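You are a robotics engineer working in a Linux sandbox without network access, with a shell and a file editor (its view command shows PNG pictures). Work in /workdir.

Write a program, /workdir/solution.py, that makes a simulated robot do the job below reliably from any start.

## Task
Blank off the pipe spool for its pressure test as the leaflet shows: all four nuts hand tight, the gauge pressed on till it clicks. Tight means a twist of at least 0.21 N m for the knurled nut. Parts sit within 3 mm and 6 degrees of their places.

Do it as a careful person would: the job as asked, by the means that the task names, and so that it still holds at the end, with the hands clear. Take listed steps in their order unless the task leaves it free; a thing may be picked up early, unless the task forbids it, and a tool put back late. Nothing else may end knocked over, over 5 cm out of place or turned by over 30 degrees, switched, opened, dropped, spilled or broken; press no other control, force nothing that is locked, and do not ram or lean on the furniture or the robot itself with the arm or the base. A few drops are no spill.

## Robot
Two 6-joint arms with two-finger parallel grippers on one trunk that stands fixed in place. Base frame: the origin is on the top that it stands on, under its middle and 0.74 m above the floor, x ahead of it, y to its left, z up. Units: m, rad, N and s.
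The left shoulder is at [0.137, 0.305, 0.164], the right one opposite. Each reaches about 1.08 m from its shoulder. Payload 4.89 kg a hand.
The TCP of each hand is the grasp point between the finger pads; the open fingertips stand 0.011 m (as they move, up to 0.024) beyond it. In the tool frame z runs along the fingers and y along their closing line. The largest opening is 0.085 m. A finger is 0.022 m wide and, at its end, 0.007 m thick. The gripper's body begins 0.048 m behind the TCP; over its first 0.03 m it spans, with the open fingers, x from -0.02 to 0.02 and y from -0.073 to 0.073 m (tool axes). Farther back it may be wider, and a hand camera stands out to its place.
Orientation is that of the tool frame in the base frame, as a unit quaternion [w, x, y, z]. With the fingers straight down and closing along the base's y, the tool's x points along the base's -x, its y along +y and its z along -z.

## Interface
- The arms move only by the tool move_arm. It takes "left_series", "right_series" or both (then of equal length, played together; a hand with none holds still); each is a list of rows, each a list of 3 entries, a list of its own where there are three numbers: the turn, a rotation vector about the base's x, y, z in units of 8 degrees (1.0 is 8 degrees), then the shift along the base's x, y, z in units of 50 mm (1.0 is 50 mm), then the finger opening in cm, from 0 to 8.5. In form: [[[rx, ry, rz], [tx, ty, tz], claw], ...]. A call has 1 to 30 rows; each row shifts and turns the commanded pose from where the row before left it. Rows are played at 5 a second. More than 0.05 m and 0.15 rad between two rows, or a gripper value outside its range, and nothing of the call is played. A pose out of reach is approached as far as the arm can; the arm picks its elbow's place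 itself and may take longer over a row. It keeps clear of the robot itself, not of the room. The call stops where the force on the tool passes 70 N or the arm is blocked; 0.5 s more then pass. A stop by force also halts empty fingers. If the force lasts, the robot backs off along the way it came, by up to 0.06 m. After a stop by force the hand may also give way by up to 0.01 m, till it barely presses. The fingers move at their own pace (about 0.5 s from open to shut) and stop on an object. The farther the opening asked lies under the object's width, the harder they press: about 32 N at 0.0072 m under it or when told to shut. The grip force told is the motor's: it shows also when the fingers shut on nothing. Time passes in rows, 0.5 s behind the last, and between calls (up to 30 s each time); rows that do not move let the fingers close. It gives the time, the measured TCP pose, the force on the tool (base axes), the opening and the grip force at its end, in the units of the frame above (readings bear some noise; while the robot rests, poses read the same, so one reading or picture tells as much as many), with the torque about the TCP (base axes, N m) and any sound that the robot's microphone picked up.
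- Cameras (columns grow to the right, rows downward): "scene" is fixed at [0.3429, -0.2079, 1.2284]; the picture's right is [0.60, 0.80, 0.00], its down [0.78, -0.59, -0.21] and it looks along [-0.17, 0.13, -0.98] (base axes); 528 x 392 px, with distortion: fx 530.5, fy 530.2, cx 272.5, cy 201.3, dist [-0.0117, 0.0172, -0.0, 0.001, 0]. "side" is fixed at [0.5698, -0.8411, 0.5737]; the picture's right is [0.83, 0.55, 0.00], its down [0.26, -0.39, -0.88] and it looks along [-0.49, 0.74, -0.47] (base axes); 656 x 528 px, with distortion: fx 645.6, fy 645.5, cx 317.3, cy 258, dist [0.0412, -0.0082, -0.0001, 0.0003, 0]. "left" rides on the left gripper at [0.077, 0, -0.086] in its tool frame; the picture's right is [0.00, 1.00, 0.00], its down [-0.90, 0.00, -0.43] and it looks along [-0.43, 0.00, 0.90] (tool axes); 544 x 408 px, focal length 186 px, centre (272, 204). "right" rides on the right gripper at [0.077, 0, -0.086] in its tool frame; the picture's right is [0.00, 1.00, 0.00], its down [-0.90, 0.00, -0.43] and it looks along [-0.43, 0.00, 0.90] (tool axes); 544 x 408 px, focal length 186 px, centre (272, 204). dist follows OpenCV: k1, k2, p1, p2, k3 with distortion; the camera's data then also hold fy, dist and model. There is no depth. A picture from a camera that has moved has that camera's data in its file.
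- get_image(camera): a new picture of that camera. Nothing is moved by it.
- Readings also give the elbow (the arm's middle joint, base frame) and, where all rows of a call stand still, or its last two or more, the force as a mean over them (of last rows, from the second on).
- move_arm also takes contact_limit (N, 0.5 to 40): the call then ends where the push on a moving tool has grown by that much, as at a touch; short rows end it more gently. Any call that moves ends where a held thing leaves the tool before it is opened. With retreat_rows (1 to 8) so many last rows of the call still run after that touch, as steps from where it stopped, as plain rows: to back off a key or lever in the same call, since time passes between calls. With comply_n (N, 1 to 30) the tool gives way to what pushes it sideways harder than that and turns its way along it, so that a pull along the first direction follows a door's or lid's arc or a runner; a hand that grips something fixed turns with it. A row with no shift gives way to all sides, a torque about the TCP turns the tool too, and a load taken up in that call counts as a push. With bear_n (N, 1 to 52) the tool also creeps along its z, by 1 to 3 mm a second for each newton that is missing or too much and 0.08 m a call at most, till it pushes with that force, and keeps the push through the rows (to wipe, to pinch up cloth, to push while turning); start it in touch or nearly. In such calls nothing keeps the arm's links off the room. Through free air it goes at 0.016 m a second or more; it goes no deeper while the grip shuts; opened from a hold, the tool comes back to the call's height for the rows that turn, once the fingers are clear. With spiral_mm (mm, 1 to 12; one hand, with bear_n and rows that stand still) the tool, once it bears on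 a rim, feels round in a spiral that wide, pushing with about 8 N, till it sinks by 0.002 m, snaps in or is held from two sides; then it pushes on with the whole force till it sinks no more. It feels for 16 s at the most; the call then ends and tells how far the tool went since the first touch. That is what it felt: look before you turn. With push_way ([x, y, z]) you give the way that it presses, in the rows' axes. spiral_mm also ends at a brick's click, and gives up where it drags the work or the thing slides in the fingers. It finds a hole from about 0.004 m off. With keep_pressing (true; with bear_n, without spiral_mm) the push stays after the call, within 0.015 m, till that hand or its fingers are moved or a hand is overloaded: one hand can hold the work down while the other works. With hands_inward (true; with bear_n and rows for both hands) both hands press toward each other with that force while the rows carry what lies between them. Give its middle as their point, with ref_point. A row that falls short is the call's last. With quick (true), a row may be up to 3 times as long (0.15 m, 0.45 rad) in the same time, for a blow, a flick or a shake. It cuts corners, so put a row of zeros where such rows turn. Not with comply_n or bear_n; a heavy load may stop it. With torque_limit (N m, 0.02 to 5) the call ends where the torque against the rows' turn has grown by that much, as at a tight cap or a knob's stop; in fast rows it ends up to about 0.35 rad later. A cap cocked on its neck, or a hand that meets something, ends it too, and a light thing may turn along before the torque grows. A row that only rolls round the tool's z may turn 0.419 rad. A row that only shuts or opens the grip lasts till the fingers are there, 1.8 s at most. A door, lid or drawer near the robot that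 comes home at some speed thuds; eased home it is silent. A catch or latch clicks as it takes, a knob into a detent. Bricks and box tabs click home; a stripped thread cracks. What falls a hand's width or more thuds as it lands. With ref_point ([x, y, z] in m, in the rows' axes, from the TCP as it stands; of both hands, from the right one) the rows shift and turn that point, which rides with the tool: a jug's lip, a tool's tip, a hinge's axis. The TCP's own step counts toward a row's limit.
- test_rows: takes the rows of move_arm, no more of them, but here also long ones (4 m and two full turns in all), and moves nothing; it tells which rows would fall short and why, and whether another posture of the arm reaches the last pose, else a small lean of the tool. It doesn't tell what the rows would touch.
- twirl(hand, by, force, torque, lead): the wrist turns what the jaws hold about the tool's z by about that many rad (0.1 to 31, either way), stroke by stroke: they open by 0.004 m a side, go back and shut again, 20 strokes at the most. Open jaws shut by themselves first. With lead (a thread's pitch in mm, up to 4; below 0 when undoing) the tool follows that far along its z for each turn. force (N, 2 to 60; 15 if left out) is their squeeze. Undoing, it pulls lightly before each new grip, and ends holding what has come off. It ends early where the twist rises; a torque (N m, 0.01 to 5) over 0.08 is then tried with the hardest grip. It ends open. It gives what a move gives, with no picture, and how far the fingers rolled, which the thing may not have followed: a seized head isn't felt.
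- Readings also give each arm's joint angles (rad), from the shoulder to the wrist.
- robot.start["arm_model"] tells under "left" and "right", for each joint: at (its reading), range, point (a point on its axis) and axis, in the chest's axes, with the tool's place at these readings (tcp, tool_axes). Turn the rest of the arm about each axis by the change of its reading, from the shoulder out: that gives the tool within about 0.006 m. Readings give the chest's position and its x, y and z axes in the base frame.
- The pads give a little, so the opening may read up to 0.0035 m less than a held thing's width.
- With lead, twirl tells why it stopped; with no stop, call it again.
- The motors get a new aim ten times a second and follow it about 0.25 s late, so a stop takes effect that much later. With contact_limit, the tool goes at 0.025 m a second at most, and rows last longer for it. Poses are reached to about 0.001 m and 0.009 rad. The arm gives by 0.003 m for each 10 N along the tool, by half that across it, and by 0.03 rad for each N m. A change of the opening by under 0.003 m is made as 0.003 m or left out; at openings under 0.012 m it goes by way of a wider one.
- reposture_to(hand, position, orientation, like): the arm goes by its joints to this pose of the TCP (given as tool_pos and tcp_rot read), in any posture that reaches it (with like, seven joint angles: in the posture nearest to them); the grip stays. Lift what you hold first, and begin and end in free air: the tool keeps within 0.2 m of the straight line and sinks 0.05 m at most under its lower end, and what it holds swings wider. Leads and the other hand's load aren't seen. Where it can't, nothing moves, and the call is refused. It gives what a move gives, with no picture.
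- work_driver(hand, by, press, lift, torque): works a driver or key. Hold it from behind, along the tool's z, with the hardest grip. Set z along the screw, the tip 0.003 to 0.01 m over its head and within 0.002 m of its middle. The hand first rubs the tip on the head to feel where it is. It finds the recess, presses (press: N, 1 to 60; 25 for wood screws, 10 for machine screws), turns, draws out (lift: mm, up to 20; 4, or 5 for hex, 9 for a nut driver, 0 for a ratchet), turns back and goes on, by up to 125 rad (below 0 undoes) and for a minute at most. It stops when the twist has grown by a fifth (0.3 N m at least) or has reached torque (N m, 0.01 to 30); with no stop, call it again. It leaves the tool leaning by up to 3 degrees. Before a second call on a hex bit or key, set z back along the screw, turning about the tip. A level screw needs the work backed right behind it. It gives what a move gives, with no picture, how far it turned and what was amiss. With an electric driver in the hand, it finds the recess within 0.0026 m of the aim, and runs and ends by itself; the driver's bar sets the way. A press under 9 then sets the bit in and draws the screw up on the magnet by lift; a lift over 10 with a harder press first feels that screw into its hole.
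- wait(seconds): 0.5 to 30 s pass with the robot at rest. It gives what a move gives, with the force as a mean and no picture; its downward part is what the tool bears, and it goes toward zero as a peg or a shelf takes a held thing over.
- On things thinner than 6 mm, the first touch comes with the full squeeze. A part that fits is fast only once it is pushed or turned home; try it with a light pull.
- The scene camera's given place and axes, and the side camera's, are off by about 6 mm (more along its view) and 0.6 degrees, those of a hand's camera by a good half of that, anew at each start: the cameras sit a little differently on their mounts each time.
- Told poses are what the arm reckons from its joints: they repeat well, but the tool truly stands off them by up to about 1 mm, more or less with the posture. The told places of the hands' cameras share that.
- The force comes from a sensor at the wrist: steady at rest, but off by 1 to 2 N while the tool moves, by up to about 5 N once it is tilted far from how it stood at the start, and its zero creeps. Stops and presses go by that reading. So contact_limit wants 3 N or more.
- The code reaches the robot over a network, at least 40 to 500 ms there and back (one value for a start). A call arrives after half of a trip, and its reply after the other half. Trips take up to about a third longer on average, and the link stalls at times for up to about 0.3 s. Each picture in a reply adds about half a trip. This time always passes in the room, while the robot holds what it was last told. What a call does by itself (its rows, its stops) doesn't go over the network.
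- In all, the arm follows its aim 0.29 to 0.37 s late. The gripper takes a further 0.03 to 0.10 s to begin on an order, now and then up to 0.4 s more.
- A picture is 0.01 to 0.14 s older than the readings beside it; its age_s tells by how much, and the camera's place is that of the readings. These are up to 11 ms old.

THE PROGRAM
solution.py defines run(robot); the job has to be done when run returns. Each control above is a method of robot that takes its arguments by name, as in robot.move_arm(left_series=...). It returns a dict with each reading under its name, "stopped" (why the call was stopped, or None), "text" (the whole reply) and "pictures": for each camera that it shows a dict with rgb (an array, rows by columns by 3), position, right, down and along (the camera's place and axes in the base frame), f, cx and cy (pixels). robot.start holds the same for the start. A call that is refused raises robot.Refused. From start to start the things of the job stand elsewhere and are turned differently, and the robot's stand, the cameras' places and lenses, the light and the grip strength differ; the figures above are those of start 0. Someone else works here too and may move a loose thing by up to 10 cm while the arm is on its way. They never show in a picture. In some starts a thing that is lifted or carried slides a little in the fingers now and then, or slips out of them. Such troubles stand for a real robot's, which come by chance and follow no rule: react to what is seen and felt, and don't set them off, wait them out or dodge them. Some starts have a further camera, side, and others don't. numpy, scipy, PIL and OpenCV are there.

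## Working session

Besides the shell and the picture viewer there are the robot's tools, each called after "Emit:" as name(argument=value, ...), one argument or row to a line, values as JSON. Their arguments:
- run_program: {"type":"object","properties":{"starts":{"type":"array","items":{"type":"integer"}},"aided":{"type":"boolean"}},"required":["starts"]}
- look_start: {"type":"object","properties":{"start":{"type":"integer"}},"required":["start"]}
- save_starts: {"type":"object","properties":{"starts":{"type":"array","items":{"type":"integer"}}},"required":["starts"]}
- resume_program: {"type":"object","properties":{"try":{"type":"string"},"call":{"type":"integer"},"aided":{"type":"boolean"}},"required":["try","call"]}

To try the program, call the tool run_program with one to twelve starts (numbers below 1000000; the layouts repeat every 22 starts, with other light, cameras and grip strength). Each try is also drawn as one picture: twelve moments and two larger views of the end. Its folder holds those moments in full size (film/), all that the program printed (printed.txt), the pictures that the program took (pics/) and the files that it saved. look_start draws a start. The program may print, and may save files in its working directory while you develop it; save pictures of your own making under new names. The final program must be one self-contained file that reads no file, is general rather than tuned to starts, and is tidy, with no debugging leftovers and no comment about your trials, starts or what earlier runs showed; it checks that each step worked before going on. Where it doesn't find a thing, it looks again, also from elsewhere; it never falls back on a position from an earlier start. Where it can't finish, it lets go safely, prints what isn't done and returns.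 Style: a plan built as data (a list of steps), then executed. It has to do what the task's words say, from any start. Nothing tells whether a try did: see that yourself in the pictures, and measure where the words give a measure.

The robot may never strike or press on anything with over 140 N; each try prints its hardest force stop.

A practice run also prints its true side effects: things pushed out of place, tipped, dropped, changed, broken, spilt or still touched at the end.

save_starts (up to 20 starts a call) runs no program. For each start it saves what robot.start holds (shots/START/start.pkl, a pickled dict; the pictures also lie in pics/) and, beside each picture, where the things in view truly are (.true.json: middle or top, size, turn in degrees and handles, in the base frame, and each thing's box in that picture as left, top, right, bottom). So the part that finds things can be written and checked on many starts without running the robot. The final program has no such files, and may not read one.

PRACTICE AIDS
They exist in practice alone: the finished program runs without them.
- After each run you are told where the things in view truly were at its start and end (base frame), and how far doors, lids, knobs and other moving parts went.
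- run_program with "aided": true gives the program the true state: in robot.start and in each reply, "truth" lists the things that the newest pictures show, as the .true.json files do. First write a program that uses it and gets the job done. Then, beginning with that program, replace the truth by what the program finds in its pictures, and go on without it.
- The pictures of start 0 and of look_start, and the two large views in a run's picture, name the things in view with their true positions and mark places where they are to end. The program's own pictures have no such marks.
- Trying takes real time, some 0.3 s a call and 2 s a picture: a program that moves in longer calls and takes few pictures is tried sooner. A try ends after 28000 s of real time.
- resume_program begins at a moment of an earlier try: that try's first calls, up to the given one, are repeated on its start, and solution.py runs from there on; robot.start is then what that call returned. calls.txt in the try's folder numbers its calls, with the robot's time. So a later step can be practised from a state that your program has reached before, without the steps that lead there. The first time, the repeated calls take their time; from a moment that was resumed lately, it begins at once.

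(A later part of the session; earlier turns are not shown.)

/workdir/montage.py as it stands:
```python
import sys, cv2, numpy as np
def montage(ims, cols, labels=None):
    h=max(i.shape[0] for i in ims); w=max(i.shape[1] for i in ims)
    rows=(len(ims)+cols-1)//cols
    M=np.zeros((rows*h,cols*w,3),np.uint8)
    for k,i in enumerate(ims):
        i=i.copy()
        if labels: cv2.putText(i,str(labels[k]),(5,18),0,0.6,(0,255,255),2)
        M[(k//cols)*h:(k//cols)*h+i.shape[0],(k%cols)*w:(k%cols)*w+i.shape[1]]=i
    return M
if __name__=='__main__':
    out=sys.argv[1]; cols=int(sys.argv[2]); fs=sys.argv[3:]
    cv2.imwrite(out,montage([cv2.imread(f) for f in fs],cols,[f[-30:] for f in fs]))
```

View /workdir/v/scene0.png

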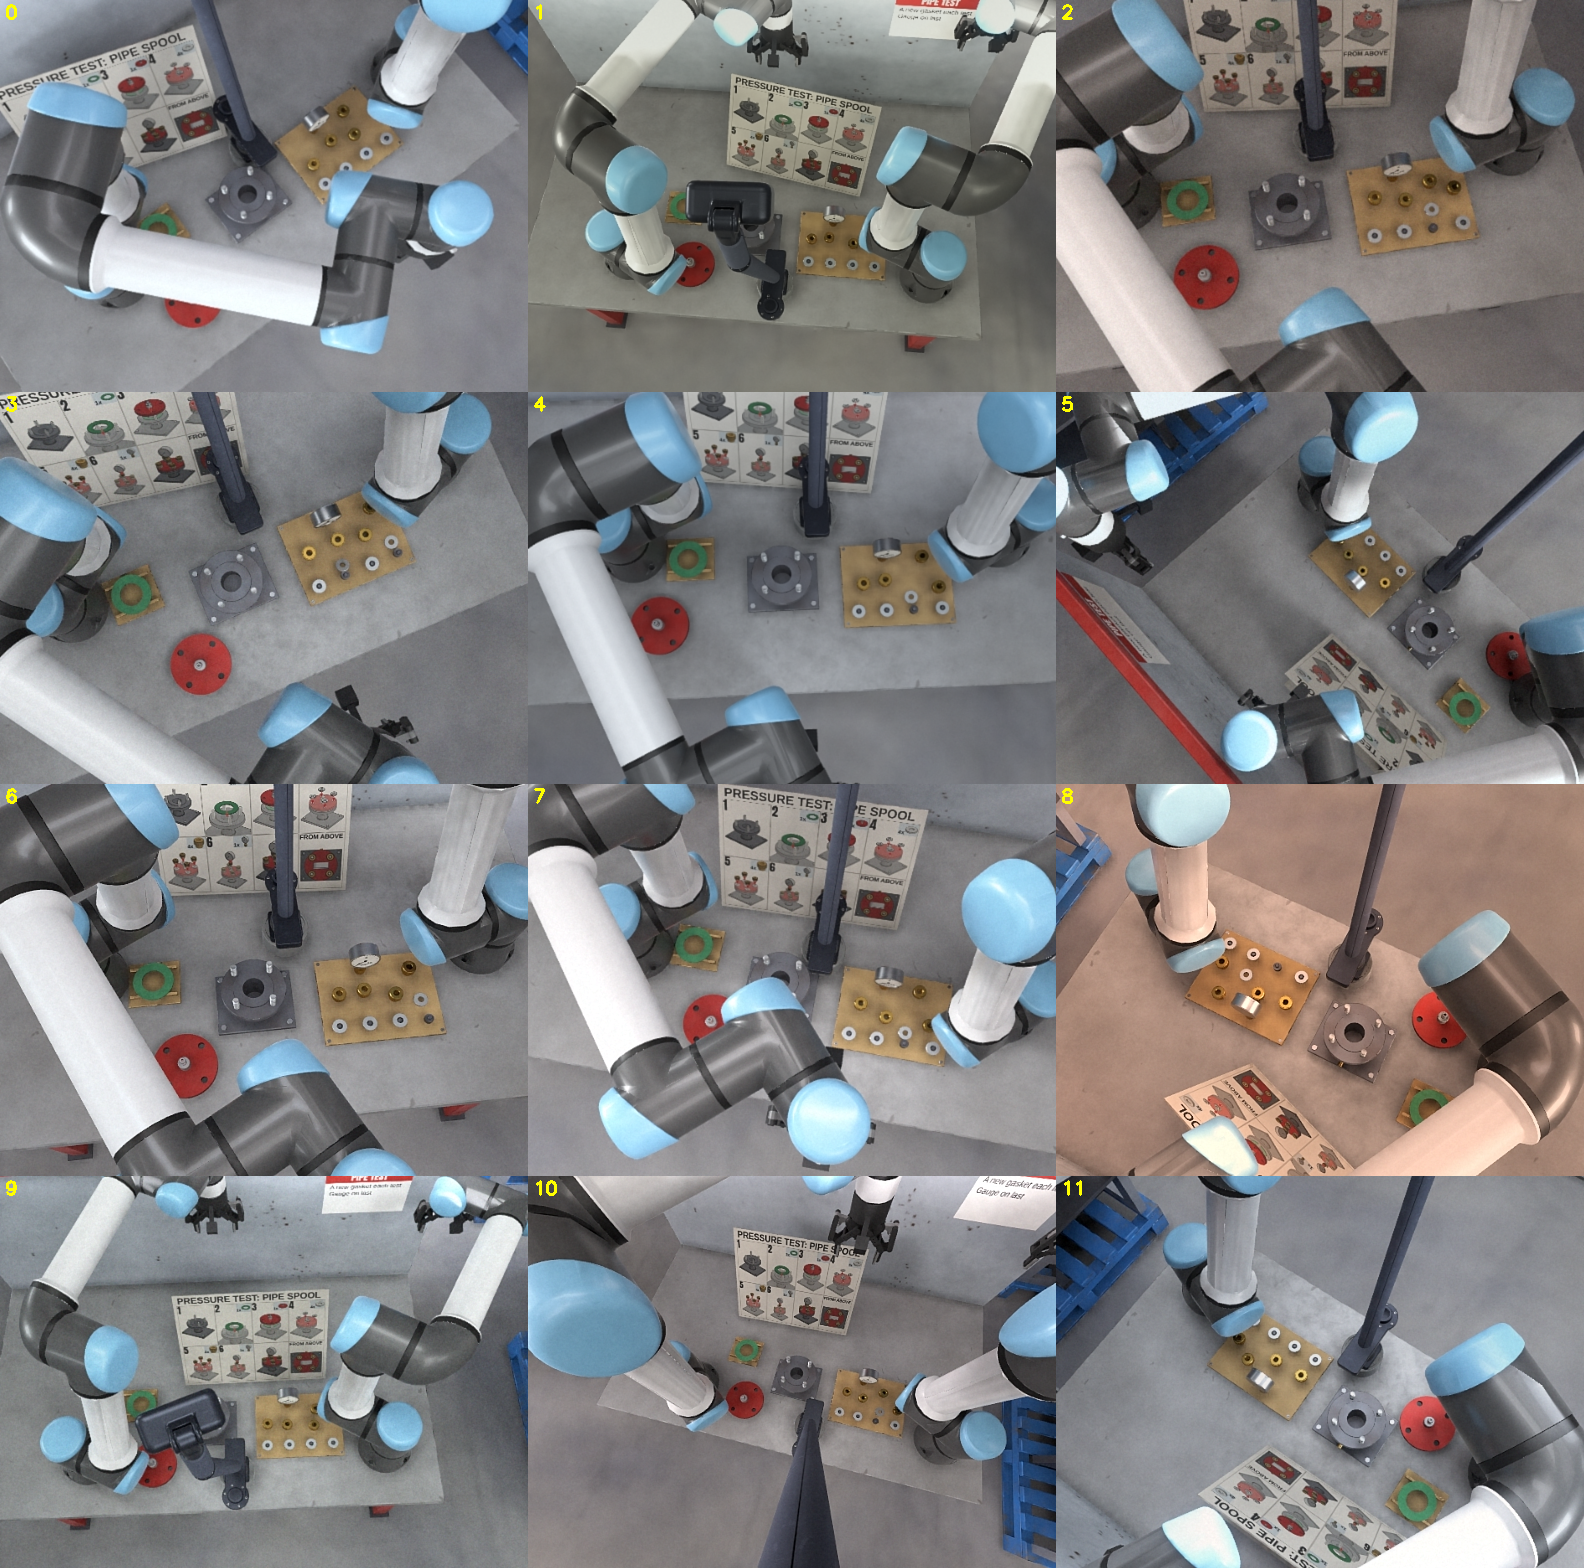

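View /workdir/v/side0.png

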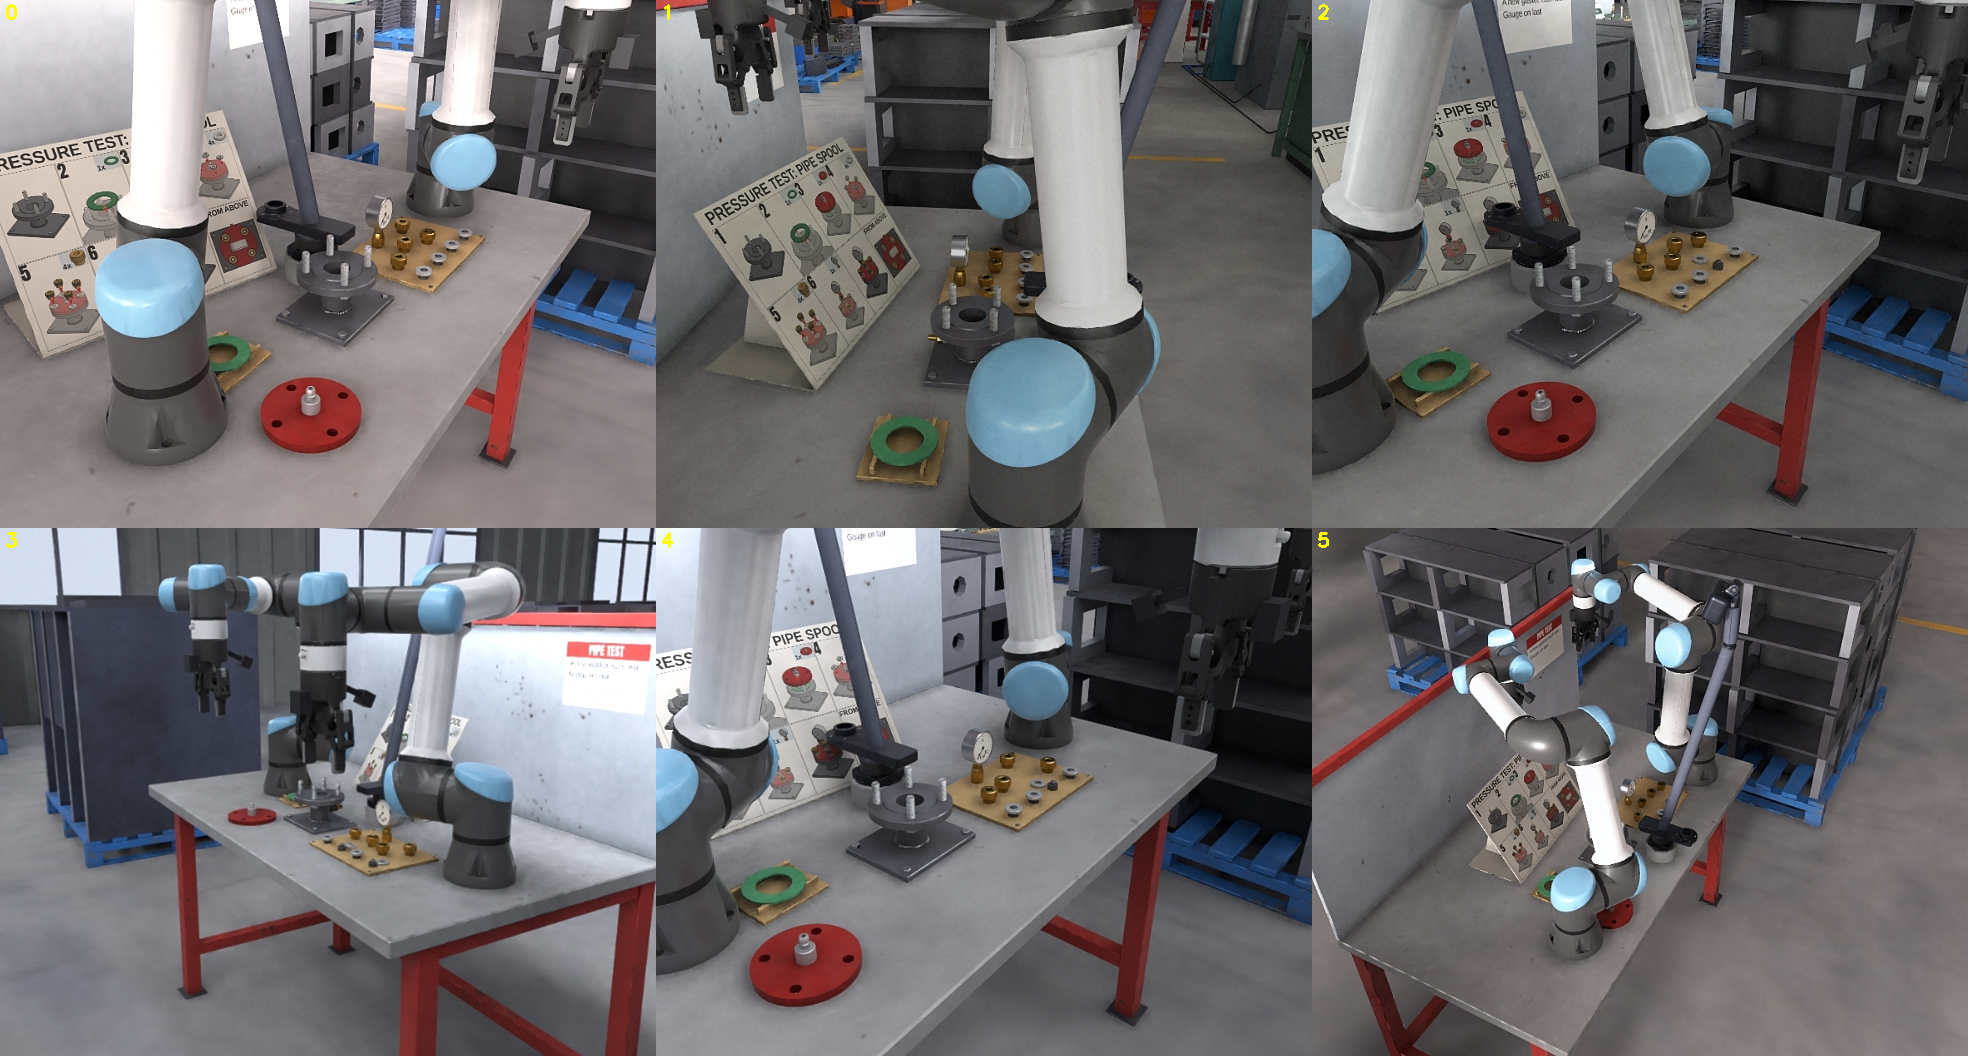

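```bash
cd /workdir; python3 - <<'E'
import cv2,pickle
import json
for s in range(22):
    st=pickle.load(open(f'shots/{s}/start.pkl','rb'))
    print(s,st['left_tool_pos'],st['right_tool_pos'],st['arm_model']['left']['point'][0],st['pictures']['scene']['position'],{c:(p['rgb'].shape[:2],p['f']) for c,p in st['pictures'].items() if c in('side','scene')})
    t=json.load(open(f'shots/{s}/pics/000_scene.true.json'))['things']
    print('    ',' '.join('%s(%.3f,%.3f,%d)'%(x['name'].split()[-1][:4],x['centre'][0],x['centre'][1],x['yaw']) for x in t))
    print('    ',{x['name'].split()[-1][:4]:(x['size'],x['foot_top_z']) for x in t} if s<3 else '')
E
```

```text
0 [0.5429, 0.5818, 0.3844] [0.3844, 0.0559, 0.3198] [0.06, 0.42, 0.0] [ 0.3429 -0.2079  1.2284] {'scene': ((392, 528), 530.5), 'side': ((528, 656), 645.6)}
     gask(0.035,-0.290,90) cove(0.206,-0.312,111) wash(0.177,0.087,90) wash(0.177,0.149,90) wash(0.177,0.211,90) wash(0.177,0.273,90) nut(0.124,0.093,81) nut(0.102,0.162,101) nut(0.061,0.232,86) nut(0.124,0.217,63) gaug(0.051,0.150,90)
     {'gask': ([0.086, 0.086, 0.003], [0.016, 0.019]), 'cove': ([0.13, 0.13, 0.046], [0.0, 0.046]), 'wash': ([0.03, 0.03, 0.005], [0.018, 0.023]), 'nut': ([0.03, 0.03, 0.024], [0.008, 0.032]), 'gaug': ([0.063, 0.028, 0.102], [0.008, 0.111])}
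1 [0.4742, 0.0219, 0.3888] [0.5505, -0.4775, 0.3943] [0.06, 0.42, 0.0] [-0.3657 -0.1051  1.4626] {'scene': ((392, 528), 530.5), 'side': ((528, 656), 607.0)}
     gask(0.215,0.290,-90) cove(0.044,0.244,-63) wash(0.073,-0.087,-90) wash(0.073,-0.148,-92) wash(0.073,-0.211,-90) wash(0.073,-0.273,-90) nut(0.139,-0.092,-90) nut(0.148,-0.141,-101) nut(0.135,-0.211,-69) nut(0.137,-0.267,-100) gaug(0.199,-0.150,-90) leaf(0.424,-0.036,-101)
     {'gask': ([0.086, 0.086, 0.003], [0.016, 0.019]), 'cove': ([0.13, 0.13, 0.046], [0.0, 0.046]), 'wash': ([0.03, 0.03, 0.005], [0.018, 0.023]), 'nut': ([0.03, 0.03, 0.024], [0.008, 0.032]), 'gaug': ([0.063, 0.028, 0.102], [0.008, 0.111]), 'leaf': ([0.42, 0.193, 0.265], [0.0, 0.265])}
2 [0.4738, 0.3988, 0.2921] [0.5614, 0.0107, 0.3179] [0.06, 0.42, 0.0] [ 0.5024 -0.0634  1.0618] {'scene': ((392, 528), 530.5), 'side': ((528, 656), 631.5)}
     gask(0.089,-0.286,90) cove(0.255,-0.262,118) wash(0.227,0.087,90) wash(0.227,0.149,90) wash(0.186,0.218,111) wash(0.227,0.273,90) nut(0.147,0.102,89) nut(0.161,0.165,90) nut(0.127,0.223,89) nut(0.150,0.271,86) gaug(0.101,0.150,90)
     {'gask': ([0.086, 0.086, 0.003], [0.016, 0.019]), 'cove': ([0.13, 0.13, 0.046], [0.0, 0.046]), 'wash': ([0.03, 0.03, 0.005], [0.018, 0.023]), 'nut': ([0.03, 0.03, 0.024], [0.008, 0.032]), 'gaug': ([0.063, 0.028, 0.102], [0.008, 0.111])}
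3 [0.4684, 0.4703, 0.3] [0.4746, 0.0145, 0.333] [0.06, 0.42, 0.0] [ 0.27   -0.0422  1.1483] {'scene': ((392, 528), 530.5), 'side': ((528, 656), 718.8)}
     gask(0.085,-0.290,90) cove(0.281,-0.211,83) wash(0.227,0.087,90) wash(0.205,0.152,90) wash(0.227,0.211,90) wash(0.200,0.270,97) nut(0.154,0.095,101) nut(0.151,0.163,95) nut(0.113,0.255,72) nut(0.164,0.221,95) gaug(0.101,0.150,90)
     
4 [0.5056, 0.5135, 0.2912] [0.5592, -0.0418, 0.3077] [0.06, 0.42, 0.0] [ 0.439  -0.0441  1.1795] {'scene': ((392, 528), 530.5), 'side': ((528, 656), 661.9)}
     gask(0.089,-0.293,93) cove(0.238,-0.358,82) wash(0.227,0.087,90) wash(0.227,0.149,90) wash(0.197,0.208,98) wash(0.227,0.273,90) nut(0.165,0.101,94) nut(0.159,0.150,83) nut(0.107,0.237,93) nut(0.180,0.269,87) gaug(0.101,0.150,90)
     
5 [0.5601, -0.0349, 0.3133] [0.5328, -0.468, 0.3787] [0.06, 0.42, 0.0] [ 0.4154 -0.0207  1.1921] {'scene': ((392, 528), 427.3), 'side': ((528, 656), 718.8)}
     gask(0.219,0.296,-91) cove(0.024,0.289,-95) wash(0.073,-0.087,-90) wash(0.073,-0.149,-90) wash(0.073,-0.211,-90) nut(0.132,-0.094,-88) nut(0.153,-0.161,-85) nut(0.147,-0.223,-78) nut(0.133,-0.273,-90) gaug(0.199,-0.150,-90) leaf(0.419,0.118,-87)
     
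6 [0.4919, 0.4154, 0.3446] [0.5614, 0.0027, 0.3096] [0.06, 0.42, 0.0] [ 0.5701 -0.0681  1.0595] {'scene': ((392, 528), 530.5), 'side': ((528, 656), 655.1)}
     gask(0.085,-0.290,90) cove(0.273,-0.230,92) wash(0.227,0.087,90) wash(0.227,0.149,90) wash(0.227,0.211,90) wash(0.183,0.266,108) nut(0.159,0.096,104) nut(0.155,0.149,93) nut(0.170,0.213,72) nut(0.114,0.251,98) gaug(0.101,0.150,90)
     
7 [0.4421, 0.577, 0.3248] [0.3853, 0.0425, 0.3935] [0.06, 0.42, 0.0] [0.3894 0.0155 1.1667] {'scene': ((392, 528), 530.5), 'side': ((528, 656), 718.8)}
     gask(0.035,-0.297,93) cove(0.205,-0.217,104) wash(0.177,0.087,90) wash(0.177,0.149,90) wash(0.152,0.211,88) wash(0.177,0.273,90) nut(0.106,0.103,91) nut(0.127,0.162,79) nut(0.057,0.228,90) nut(0.129,0.259,88) gaug(0.051,0.150,90)
     
8 [0.5603, -0.0249, 0.3342] [0.4653, -0.5382, 0.3788] [0.06, 0.42, 0.0] [0.4121 0.1479 1.1545] {'scene': ((392, 528), 530.5), 'side': ((528, 656), 509.6)}
     gask(0.215,0.290,-90) cove(0.018,0.237,-107) wash(0.073,-0.087,-90) wash(0.122,-0.204,-98) wash(0.073,-0.211,-90) wash(0.073,-0.273,-90) nut(0.144,-0.089,-94) nut(0.152,-0.155,-78) nut(0.190,-0.235,-106) nut(0.123,-0.264,-94) gaug(0.199,-0.150,-90) leaf(0.451,0.073,-109)
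     
9 [0.5607, 0.0225, 0.3696] [0.5438, -0.5538, 0.3595] [0.06, 0.42, 0.0] [-0.33   -0.0925  1.4852] {'scene': ((392, 528), 530.5), 'side': ((528, 656), 699.8)}
     gask(0.214,0.278,-93) cove(0.036,0.236,-62) wash(0.073,-0.087,-90) wash(0.073,-0.149,-90) wash(0.073,-0.211,-90) wash(0.073,-0.273,-90) nut(0.136,-0.090,-91) nut(0.131,-0.146,-107) nut(0.126,-0.222,-93) nut(0.175,-0.230,-104) gaug(0.199,-0.150,-90) leaf(0.372,-0.058,-89)
     
10 [0.3882, -0.0125, 0.3613] [0.5297, -0.515, 0.303] [0.06, 0.42, 0.0] [-0.1077  0.0131  0.8299] {'scene': ((392, 528), 242.7), 'side': ((528, 656), 718.8)}
     gask(0.215,0.285,-89) cove(0.039,0.236,-79) wash(0.073,-0.087,-90) wash(0.073,-0.149,-90) wash(0.108,-0.220,-99) wash(0.073,-0.273,-90) nut(0.147,-0.098,-83) nut(0.137,-0.155,-88) nut(0.172,-0.220,-116) nut(0.123,-0.274,-92) gaug(0.199,-0.150,-90) leaf(0.457,0.157,-88)
     
11 [0.5609, 0.0026, 0.3646] [0.4549, -0.4193, 0.3117] [0.06, 0.42, 0.0] [0.3469 0.1559 1.0916] {'scene': ((392, 528), 466.3), 'side': ((528, 656), 718.8)}
     gask(0.218,0.289,-85) cove(0.051,0.218,-81) wash(0.073,-0.087,-90) wash(0.073,-0.149,-90) wash(0.073,-0.211,-90) wash(0.073,-0.273,-90) nut(0.126,-0.091,-84) nut(0.128,-0.164,-94) nut(0.164,-0.222,-67) nut(0.133,-0.273,-90) gaug(0.199,-0.150,-90) leaf(0.395,0.149,-89)
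     
12 [0.3885, -0.0098, 0.3696] [0.5484, -0.5338, 0.2899] [0.06, 0.42, 0.0] [0.0346 0.1575 1.1899] {'scene': ((392, 528), 353.4), 'side': ((528, 656), 682.4)}
     gask(0.220,0.286,-89) cove(0.016,0.265,-125) wash(0.073,-0.087,-90) wash(0.073,-0.149,-90) wash(0.073,-0.211,-90) wash(0.073,-0.273,-90) nut(0.120,-0.088,-88) nut(0.125,-0.145,-104) nut(0.152,-0.200,-75) nut(0.192,-0.256,-83) gaug(0.199,-0.150,-90) leaf(0.475,0.161,-106)
     
13 [0.5595, 0.0377, 0.3749] [0.4157, -0.377, 0.3915] [0.06, 0.42, 0.0] [-0.1103  0.0253  0.8312] {'scene': ((392, 528), 210.3), 'side': ((528, 656), 607.2)}
     gask(0.220,0.293,-92) cove(0.001,0.221,-108) wash(0.073,-0.087,-90) wash(0.073,-0.149,-90) wash(0.074,-0.212,-87) wash(0.073,-0.273,-90) nut(0.130,-0.089,-95) nut(0.141,-0.164,-95) nut(0.186,-0.242,-73) nut(0.133,-0.240,-88) gaug(0.199,-0.150,-90) leaf(0.432,0.193,-93)
     
14 [0.5554, 0.5034, 0.371] [0.5607, -0.0252, 0.3219] [0.06, 0.42, 0.0] [ 0.5047 -0.0677  1.1708] {'scene': ((392, 528), 530.5), 'side': ((528, 656), 511.0)}
     gask(0.085,-0.290,90) cove(0.279,-0.276,71) wash(0.206,0.092,80) wash(0.227,0.149,90) wash(0.227,0.211,90) wash(0.206,0.267,103) nut(0.147,0.101,96) nut(0.180,0.165,94) nut(0.116,0.255,74) nut(0.169,0.215,98) gaug(0.101,0.150,90)
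     
15 [0.5613, 0.0076, 0.307] [0.4962, -0.4236, 0.318] [0.06, 0.42, 0.0] [-0.0997  0.0015  0.8342] {'scene': ((392, 528), 275.7), 'side': ((528, 656), 667.0)}
     gask(0.216,0.299,-93) cove(0.034,0.252,-117) wash(0.073,-0.087,-90) wash(0.073,-0.149,-90) wash(0.073,-0.211,-90) wash(0.073,-0.273,-90) nut(0.135,-0.094,-84) nut(0.123,-0.146,-86) nut(0.133,-0.202,-65) nut(0.132,-0.264,-78) gaug(0.199,-0.150,-90) leaf(0.390,-0.047,-91)
     
16 [0.4562, 0.6141, 0.3153] [0.3855, 0.0401, 0.3737] [0.06, 0.42, 0.0] [ 0.5217 -0.0902  1.5377] {'scene': ((392, 528), 530.5), 'side': ((528, 656), 521.6)}
     gask(0.035,-0.290,90) cove(0.199,-0.308,110) wash(0.155,0.093,91) wash(0.157,0.152,88) wash(0.177,0.211,90) wash(0.156,0.270,90) nut(0.107,0.091,100) nut(0.109,0.141,92) nut(0.058,0.246,107) nut(0.110,0.227,93) gaug(0.051,0.150,90)
     
17 [0.4739, 0.0268, 0.3851] [0.4346, -0.4306, 0.3663] [0.06, 0.42, 0.0] [0.0434 0.0854 1.1507] {'scene': ((392, 528), 345.9), 'side': ((528, 656), 718.8)}
     gask(0.217,0.284,-86) cove(0.009,0.273,-103) wash(0.073,-0.087,-90) wash(0.073,-0.149,-90) wash(0.073,-0.211,-90) wash(0.073,-0.273,-90) nut(0.129,-0.102,-99) nut(0.142,-0.159,-92) nut(0.187,-0.234,-106) nut(0.129,-0.265,-63) gaug(0.199,-0.150,-90) leaf(0.449,-0.018,-108)
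     
18 [0.3885, -0.0078, 0.3627] [0.5063, -0.4219, 0.3175] [0.06, 0.42, 0.0] [-0.093   0.0107  0.8408] {'scene': ((392, 528), 218.7), 'side': ((528, 656), 718.8)}
     gask(0.213,0.294,-95) cove(0.018,0.282,-105) wash(0.073,-0.087,-90) wash(0.073,-0.149,-90) wash(0.073,-0.211,-90) wash(0.073,-0.273,-90) nut(0.127,-0.092,-104) nut(0.126,-0.150,-89) nut(0.135,-0.216,-96) nut(0.172,-0.267,-89) gaug(0.199,-0.150,-90) leaf(0.453,0.087,-96)
     
19 [0.5266, 0.57, 0.3689] [0.5614, 0.0121, 0.3205] [0.06, 0.42, 0.0] [0.5342 0.2749 1.1986] {'scene': ((392, 528), 530.5), 'side': ((528, 656), 527.1)}
     gask(0.031,-0.284,89) cove(0.266,-0.254,88) wash(0.177,0.087,90) wash(0.177,0.149,90) wash(0.177,0.211,90) wash(0.177,0.273,90) nut(0.104,0.097,93) nut(0.128,0.162,101) nut(0.118,0.215,77) nut(0.085,0.270,99) gaug(0.051,0.150,90)
     
20 [0.5608, -0.0106, 0.3551] [0.5386, -0.5737, 0.3512] [0.06, 0.42, 0.0] [-0.1263 -0.1909  1.1928] {'scene': ((392, 528), 378.6), 'side': ((528, 656), 702.5)}
     gask(0.215,0.293,-97) cove(0.028,0.191,-73) wash(0.073,-0.087,-90) wash(0.073,-0.149,-90) wash(0.073,-0.211,-90) wash(0.073,-0.273,-90) nut(0.127,-0.097,-87) nut(0.147,-0.146,-93) nut(0.190,-0.229,-72) nut(0.122,-0.243,-87) gaug(0.199,-0.150,-90) leaf(0.430,0.178,-85)
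     
21 [0.3886, -0.0131, 0.3687] [0.4316, -0.4327, 0.3926] [0.06, 0.42, 0.0] [0.1324 0.1642 1.1498] {'scene': ((392, 528), 348.6), 'side': ((528, 656), 682.6)}
     gask(0.215,0.290,-90) cove(0.032,0.210,-65) wash(0.073,-0.087,-90) wash(0.073,-0.149,-90) wash(0.073,-0.211,-90) wash(0.073,-0.273,-90) nut(0.144,-0.092,-92) nut(0.136,-0.161,-109) nut(0.175,-0.220,-107) nut(0.123,-0.258,-80) gaug(0.199,-0.150,-90) leaf(0.436,-0.053,-72)
     
```

View /workdir/v/scene12.png

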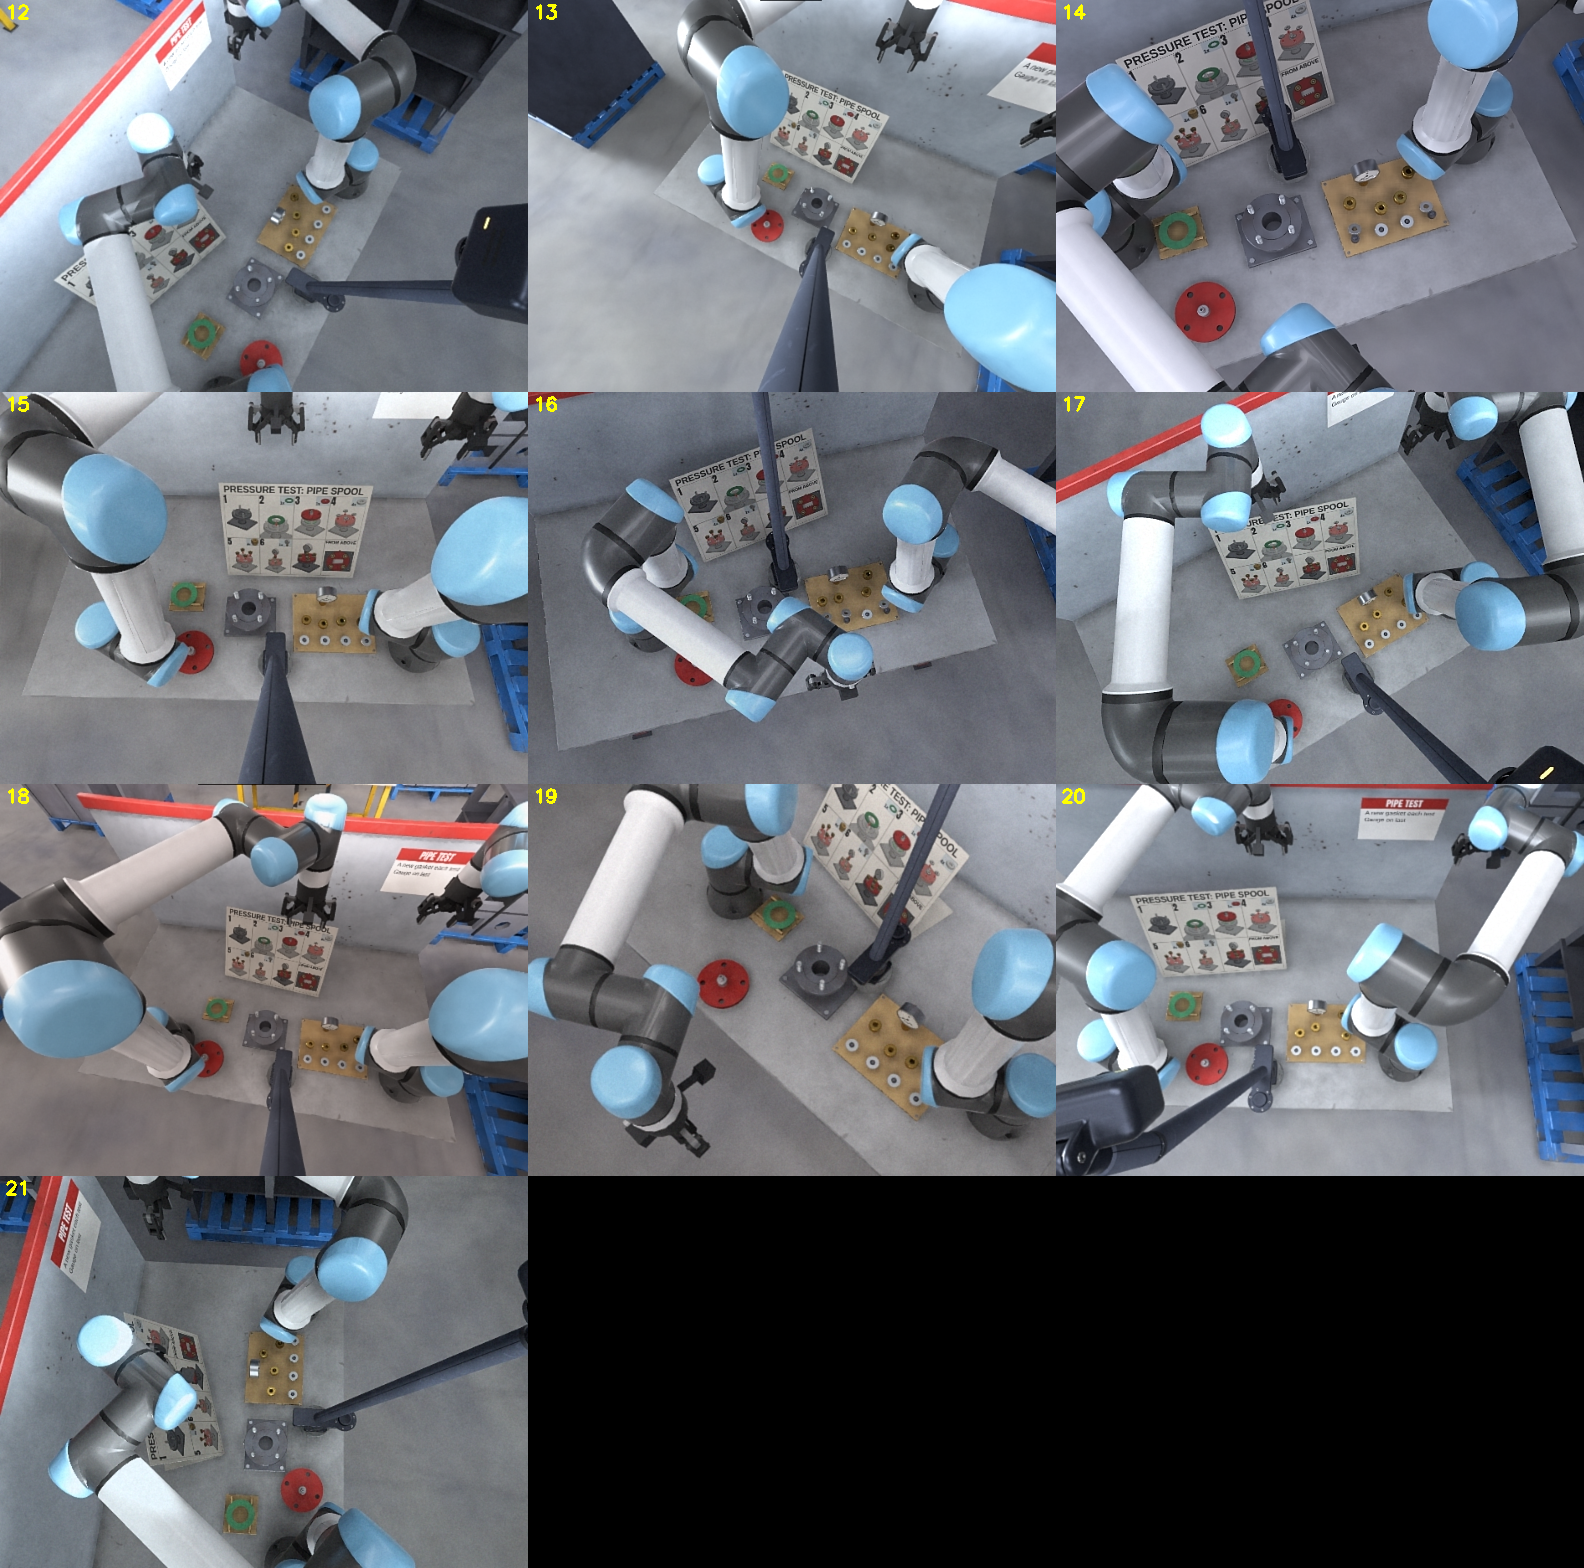

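```bash
cd /workdir; python3 - <<'E'
import cv2,pickle
from montage import montage
def im(s,c): return pickle.load(open(f'shots/{s}/start.pkl','rb'))['pictures'][c]['rgb'][:,:,::-1]
a=cv2.resize(im(7,'scene')[0:150,180:420],None,fx=4,fy=4,interpolation=cv2.INTER_CUBIC)
b=cv2.resize(im(1,'side')[130:400,30:280],None,fx=3.5,fy=3.5,interpolation=cv2.INTER_CUBIC)
cv2.imwrite('v/a.png',montage([a,b],2))
cv2.imwrite('v/b.png',montage([im(s,'left') for s in (1,5,8,9,10,11,12,13,15)],3))
E
```

```text
(no output)
```

View /workdir/v/a.png

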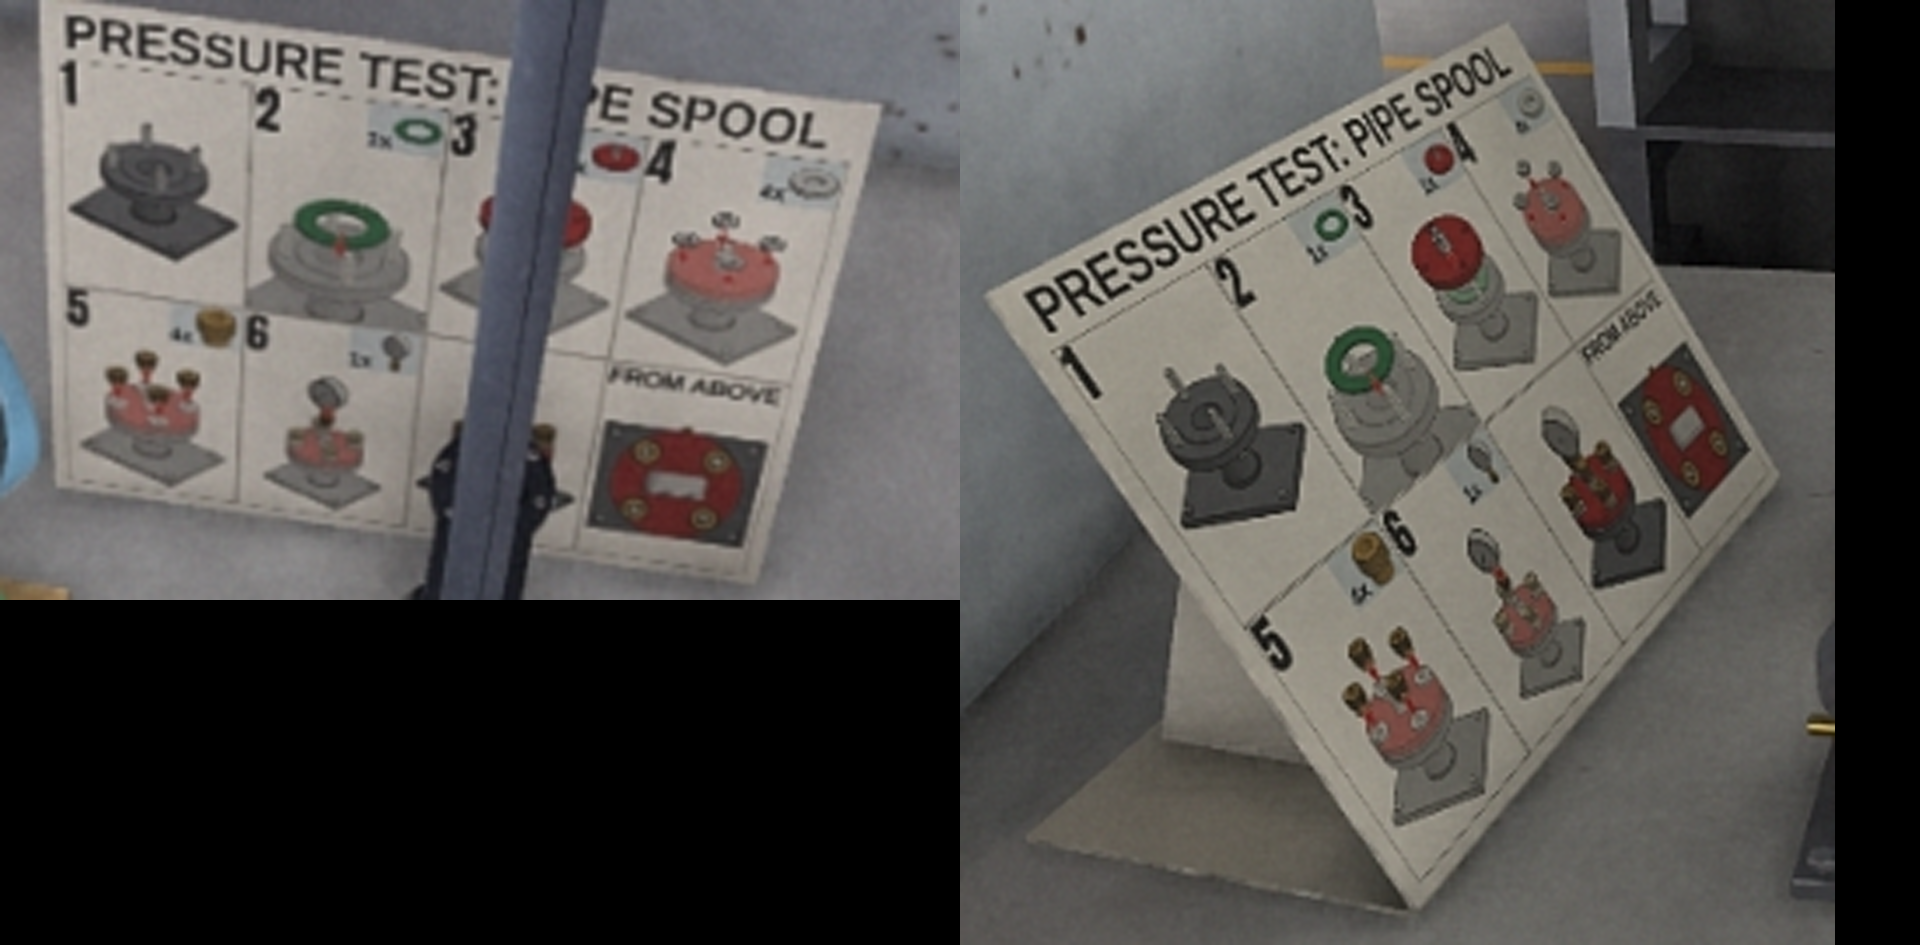

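View /workdir/v/b.png

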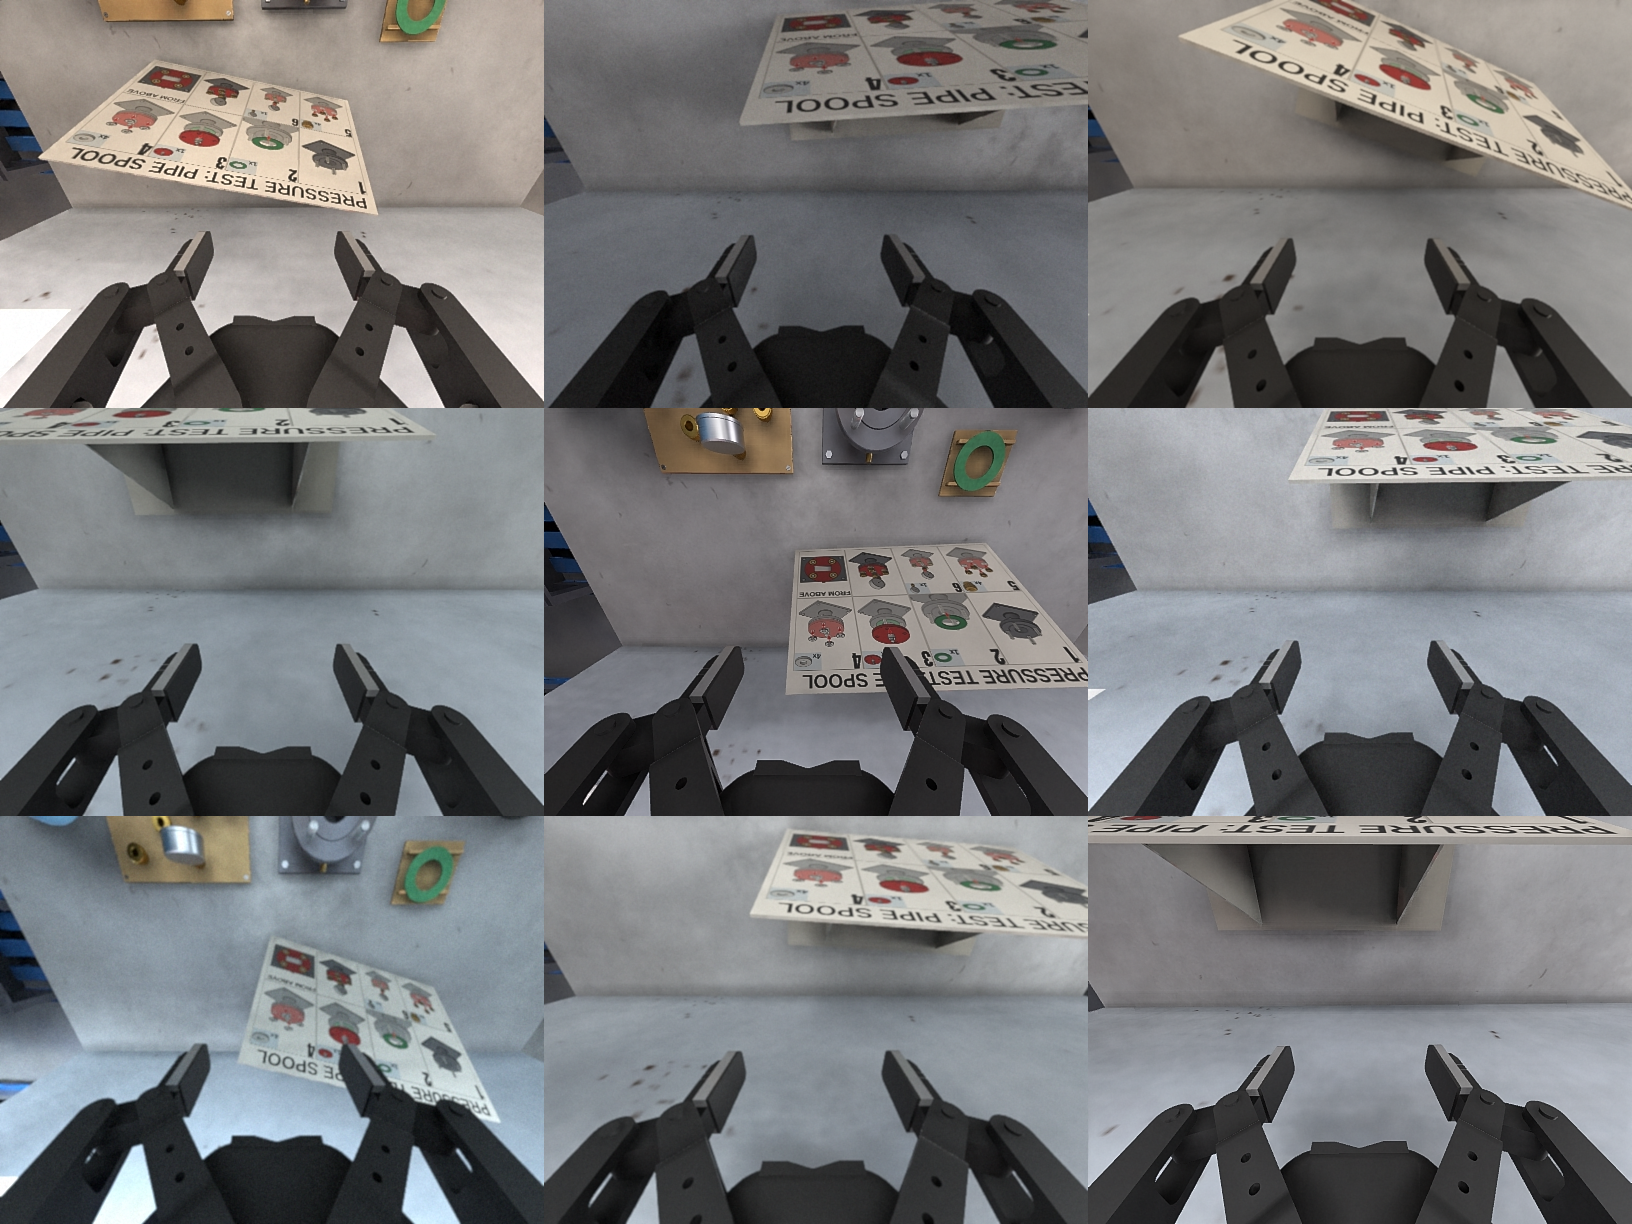

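Emit:
look_start(
  start=1,
)

```text
clock: 0.0
left_tool_pos: [0.4742, 0.0219, 0.3888]
left_tcp_rot: [0.0, 0.0, 1.0, 0.0]
left_ft_force: [0.0, 0.0, 0.0]
left_ft_torque: [0.0, 0.0, 0.0]
left_finger_gap: 0.0851
left_grip_force: 0.0
left_joint angles: [0.531, 0.164, 0.0, 1.285, 1.45, 1.571, 0.531]
left_elbow: [0.1161, 0.3792, 0.583]
right_tool_pos: [0.5505, -0.4775, 0.3943]
right_tcp_rot: [-0.001, 0.001, 1.0, 0.001]
right_ft_force: [0.0, 0.0, 0.0]
right_ft_torque: [0.0, 0.0, 0.0]
right_finger_gap: 0.0851
right_grip_force: 0.0
right_joint angles: [-0.393, -0.031, 0.0, 1.478, 1.445, 1.569, -0.391]
right_elbow: [0.0509, -0.409, 0.5891]
chest position: [0.0002, 0.0001, 0.164]
chest axes: [[1.0, 0.0, 0.0], [0.0, 1.0, 0.0], [0.0, 0.0, 1.0]]
pictures: runs/003_start1/pics/000_scene.png, runs/003_start1/pics/000_right.png, runs/003_start1/pics/000_left.png, runs/003_start1/pics/000_side.png
```

```bash
cd /workdir; cat > lib0.py <<'E'
import numpy as np, time, pickle
from scipy.spatial.transform import Rotation as Rot
def Rq(q): return Rot.from_quat([q[1],q[2],q[3],q[0]]).as_matrix()
def qR(R):
    q=Rot.from_matrix(R).as_quat(); return [float(q[3]),float(q[0]),float(q[1]),float(q[2])]
def Rz(a): return Rot.from_rotvec([0,0,a]).as_matrix()
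DOWN=np.diag([-1.,1,-1])
def down(yaw,tilt=0.): return Rz(np.radians(yaw))@DOWN@Rot.from_rotvec([0,np.radians(tilt),0]).as_matrix()
def rows_between(p0,R0,p1,R1,claw,n=None,step=0.045,astep=0.14,turn=None):
    d=np.array(p1)-p0; rv=Rot.from_matrix(R1@R0.T).as_rotvec() if turn is None else np.array(turn)
    if n is None: n=int(max(1,np.ceil(np.linalg.norm(d)/step),np.ceil(np.linalg.norm(rv)/astep)))
    return [[(rv/n/np.radians(8)).tolist(),(d/n/0.05).tolist(),claw] for _ in range(n)]
class Bot:
    def __init__(s,robot):
        s.r=robot; s.last=robot.start
    def pose(s,h): return np.array(s.last[h+'_tool_pos']),Rq(s.last[h+'_tcp_rot'])
    def go(s,h,p,R,claw=8.5,n=None,turn=None,**kw):
        p0,R0=s.pose(h)
        rows=rows_between(p0,R0,p,R,claw,n,turn=turn)
        for i in range(0,len(rows),30):
            s.last=s.r.move_arm(**{h+'_series':rows[i:i+30]},**kw)
        p1,R1=s.pose(h)
        print('go',h,np.round(p,4),'err',np.round(p1-p,4),round(np.linalg.norm(Rot.from_matrix(R1@R.T).as_rotvec()),4),s.last['stopped'],s.last[h+'_joint angles'],s.last[h+'_ft_force'],s.last['clock'])
        return s.last
E
cat > e.py <<'E'
def run(robot):
    b=Bot(robot)
    print([a for a in dir(robot) if not a.startswith('_')])
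    r=robot.move_arm(left_series=[[[0,0,0],[0,0,0.2],8.5]])
    print(r['text']); print(r.keys(), r['pictures'].keys())
    b.last=r
    for h,tg in [('left',(0.035,-0.256,0.03)),('left',(0.206,-0.312,0.03)),('left',(0.12,-0.07,0.1)),('right',(0.12,-0.07,0.1)),('right',(0.177,0.273,0.03)),('right',(0.061,0.232,0.03)),('right',(0.051,0.15,0.09))]:
        for yaw in (-90,0,90,170):
            p0,R0=b.pose(h)
            a=np.array([0.35,tg[1],0.3]); 
            rows=rows_between(p0,R0,a,down(yaw),8.5,n=1)+rows_between(a,down(yaw),(tg[0],tg[1],0.3),down(yaw),8.5,n=1)+rows_between(np.array((tg[0],tg[1],0.3)),down(yaw),tg,down(yaw),8.5,n=1)
            t=time.time()
            try:
                r=robot.test_rows(**{h+'_series':rows})
                print(h,tg,yaw,r if yaw==-90 else r['text'],time.time()-t)
            except robot.Refused as e: print('refused',e)
E
cat lib0.py e.py > solution.py
```

```text
(no output)
```

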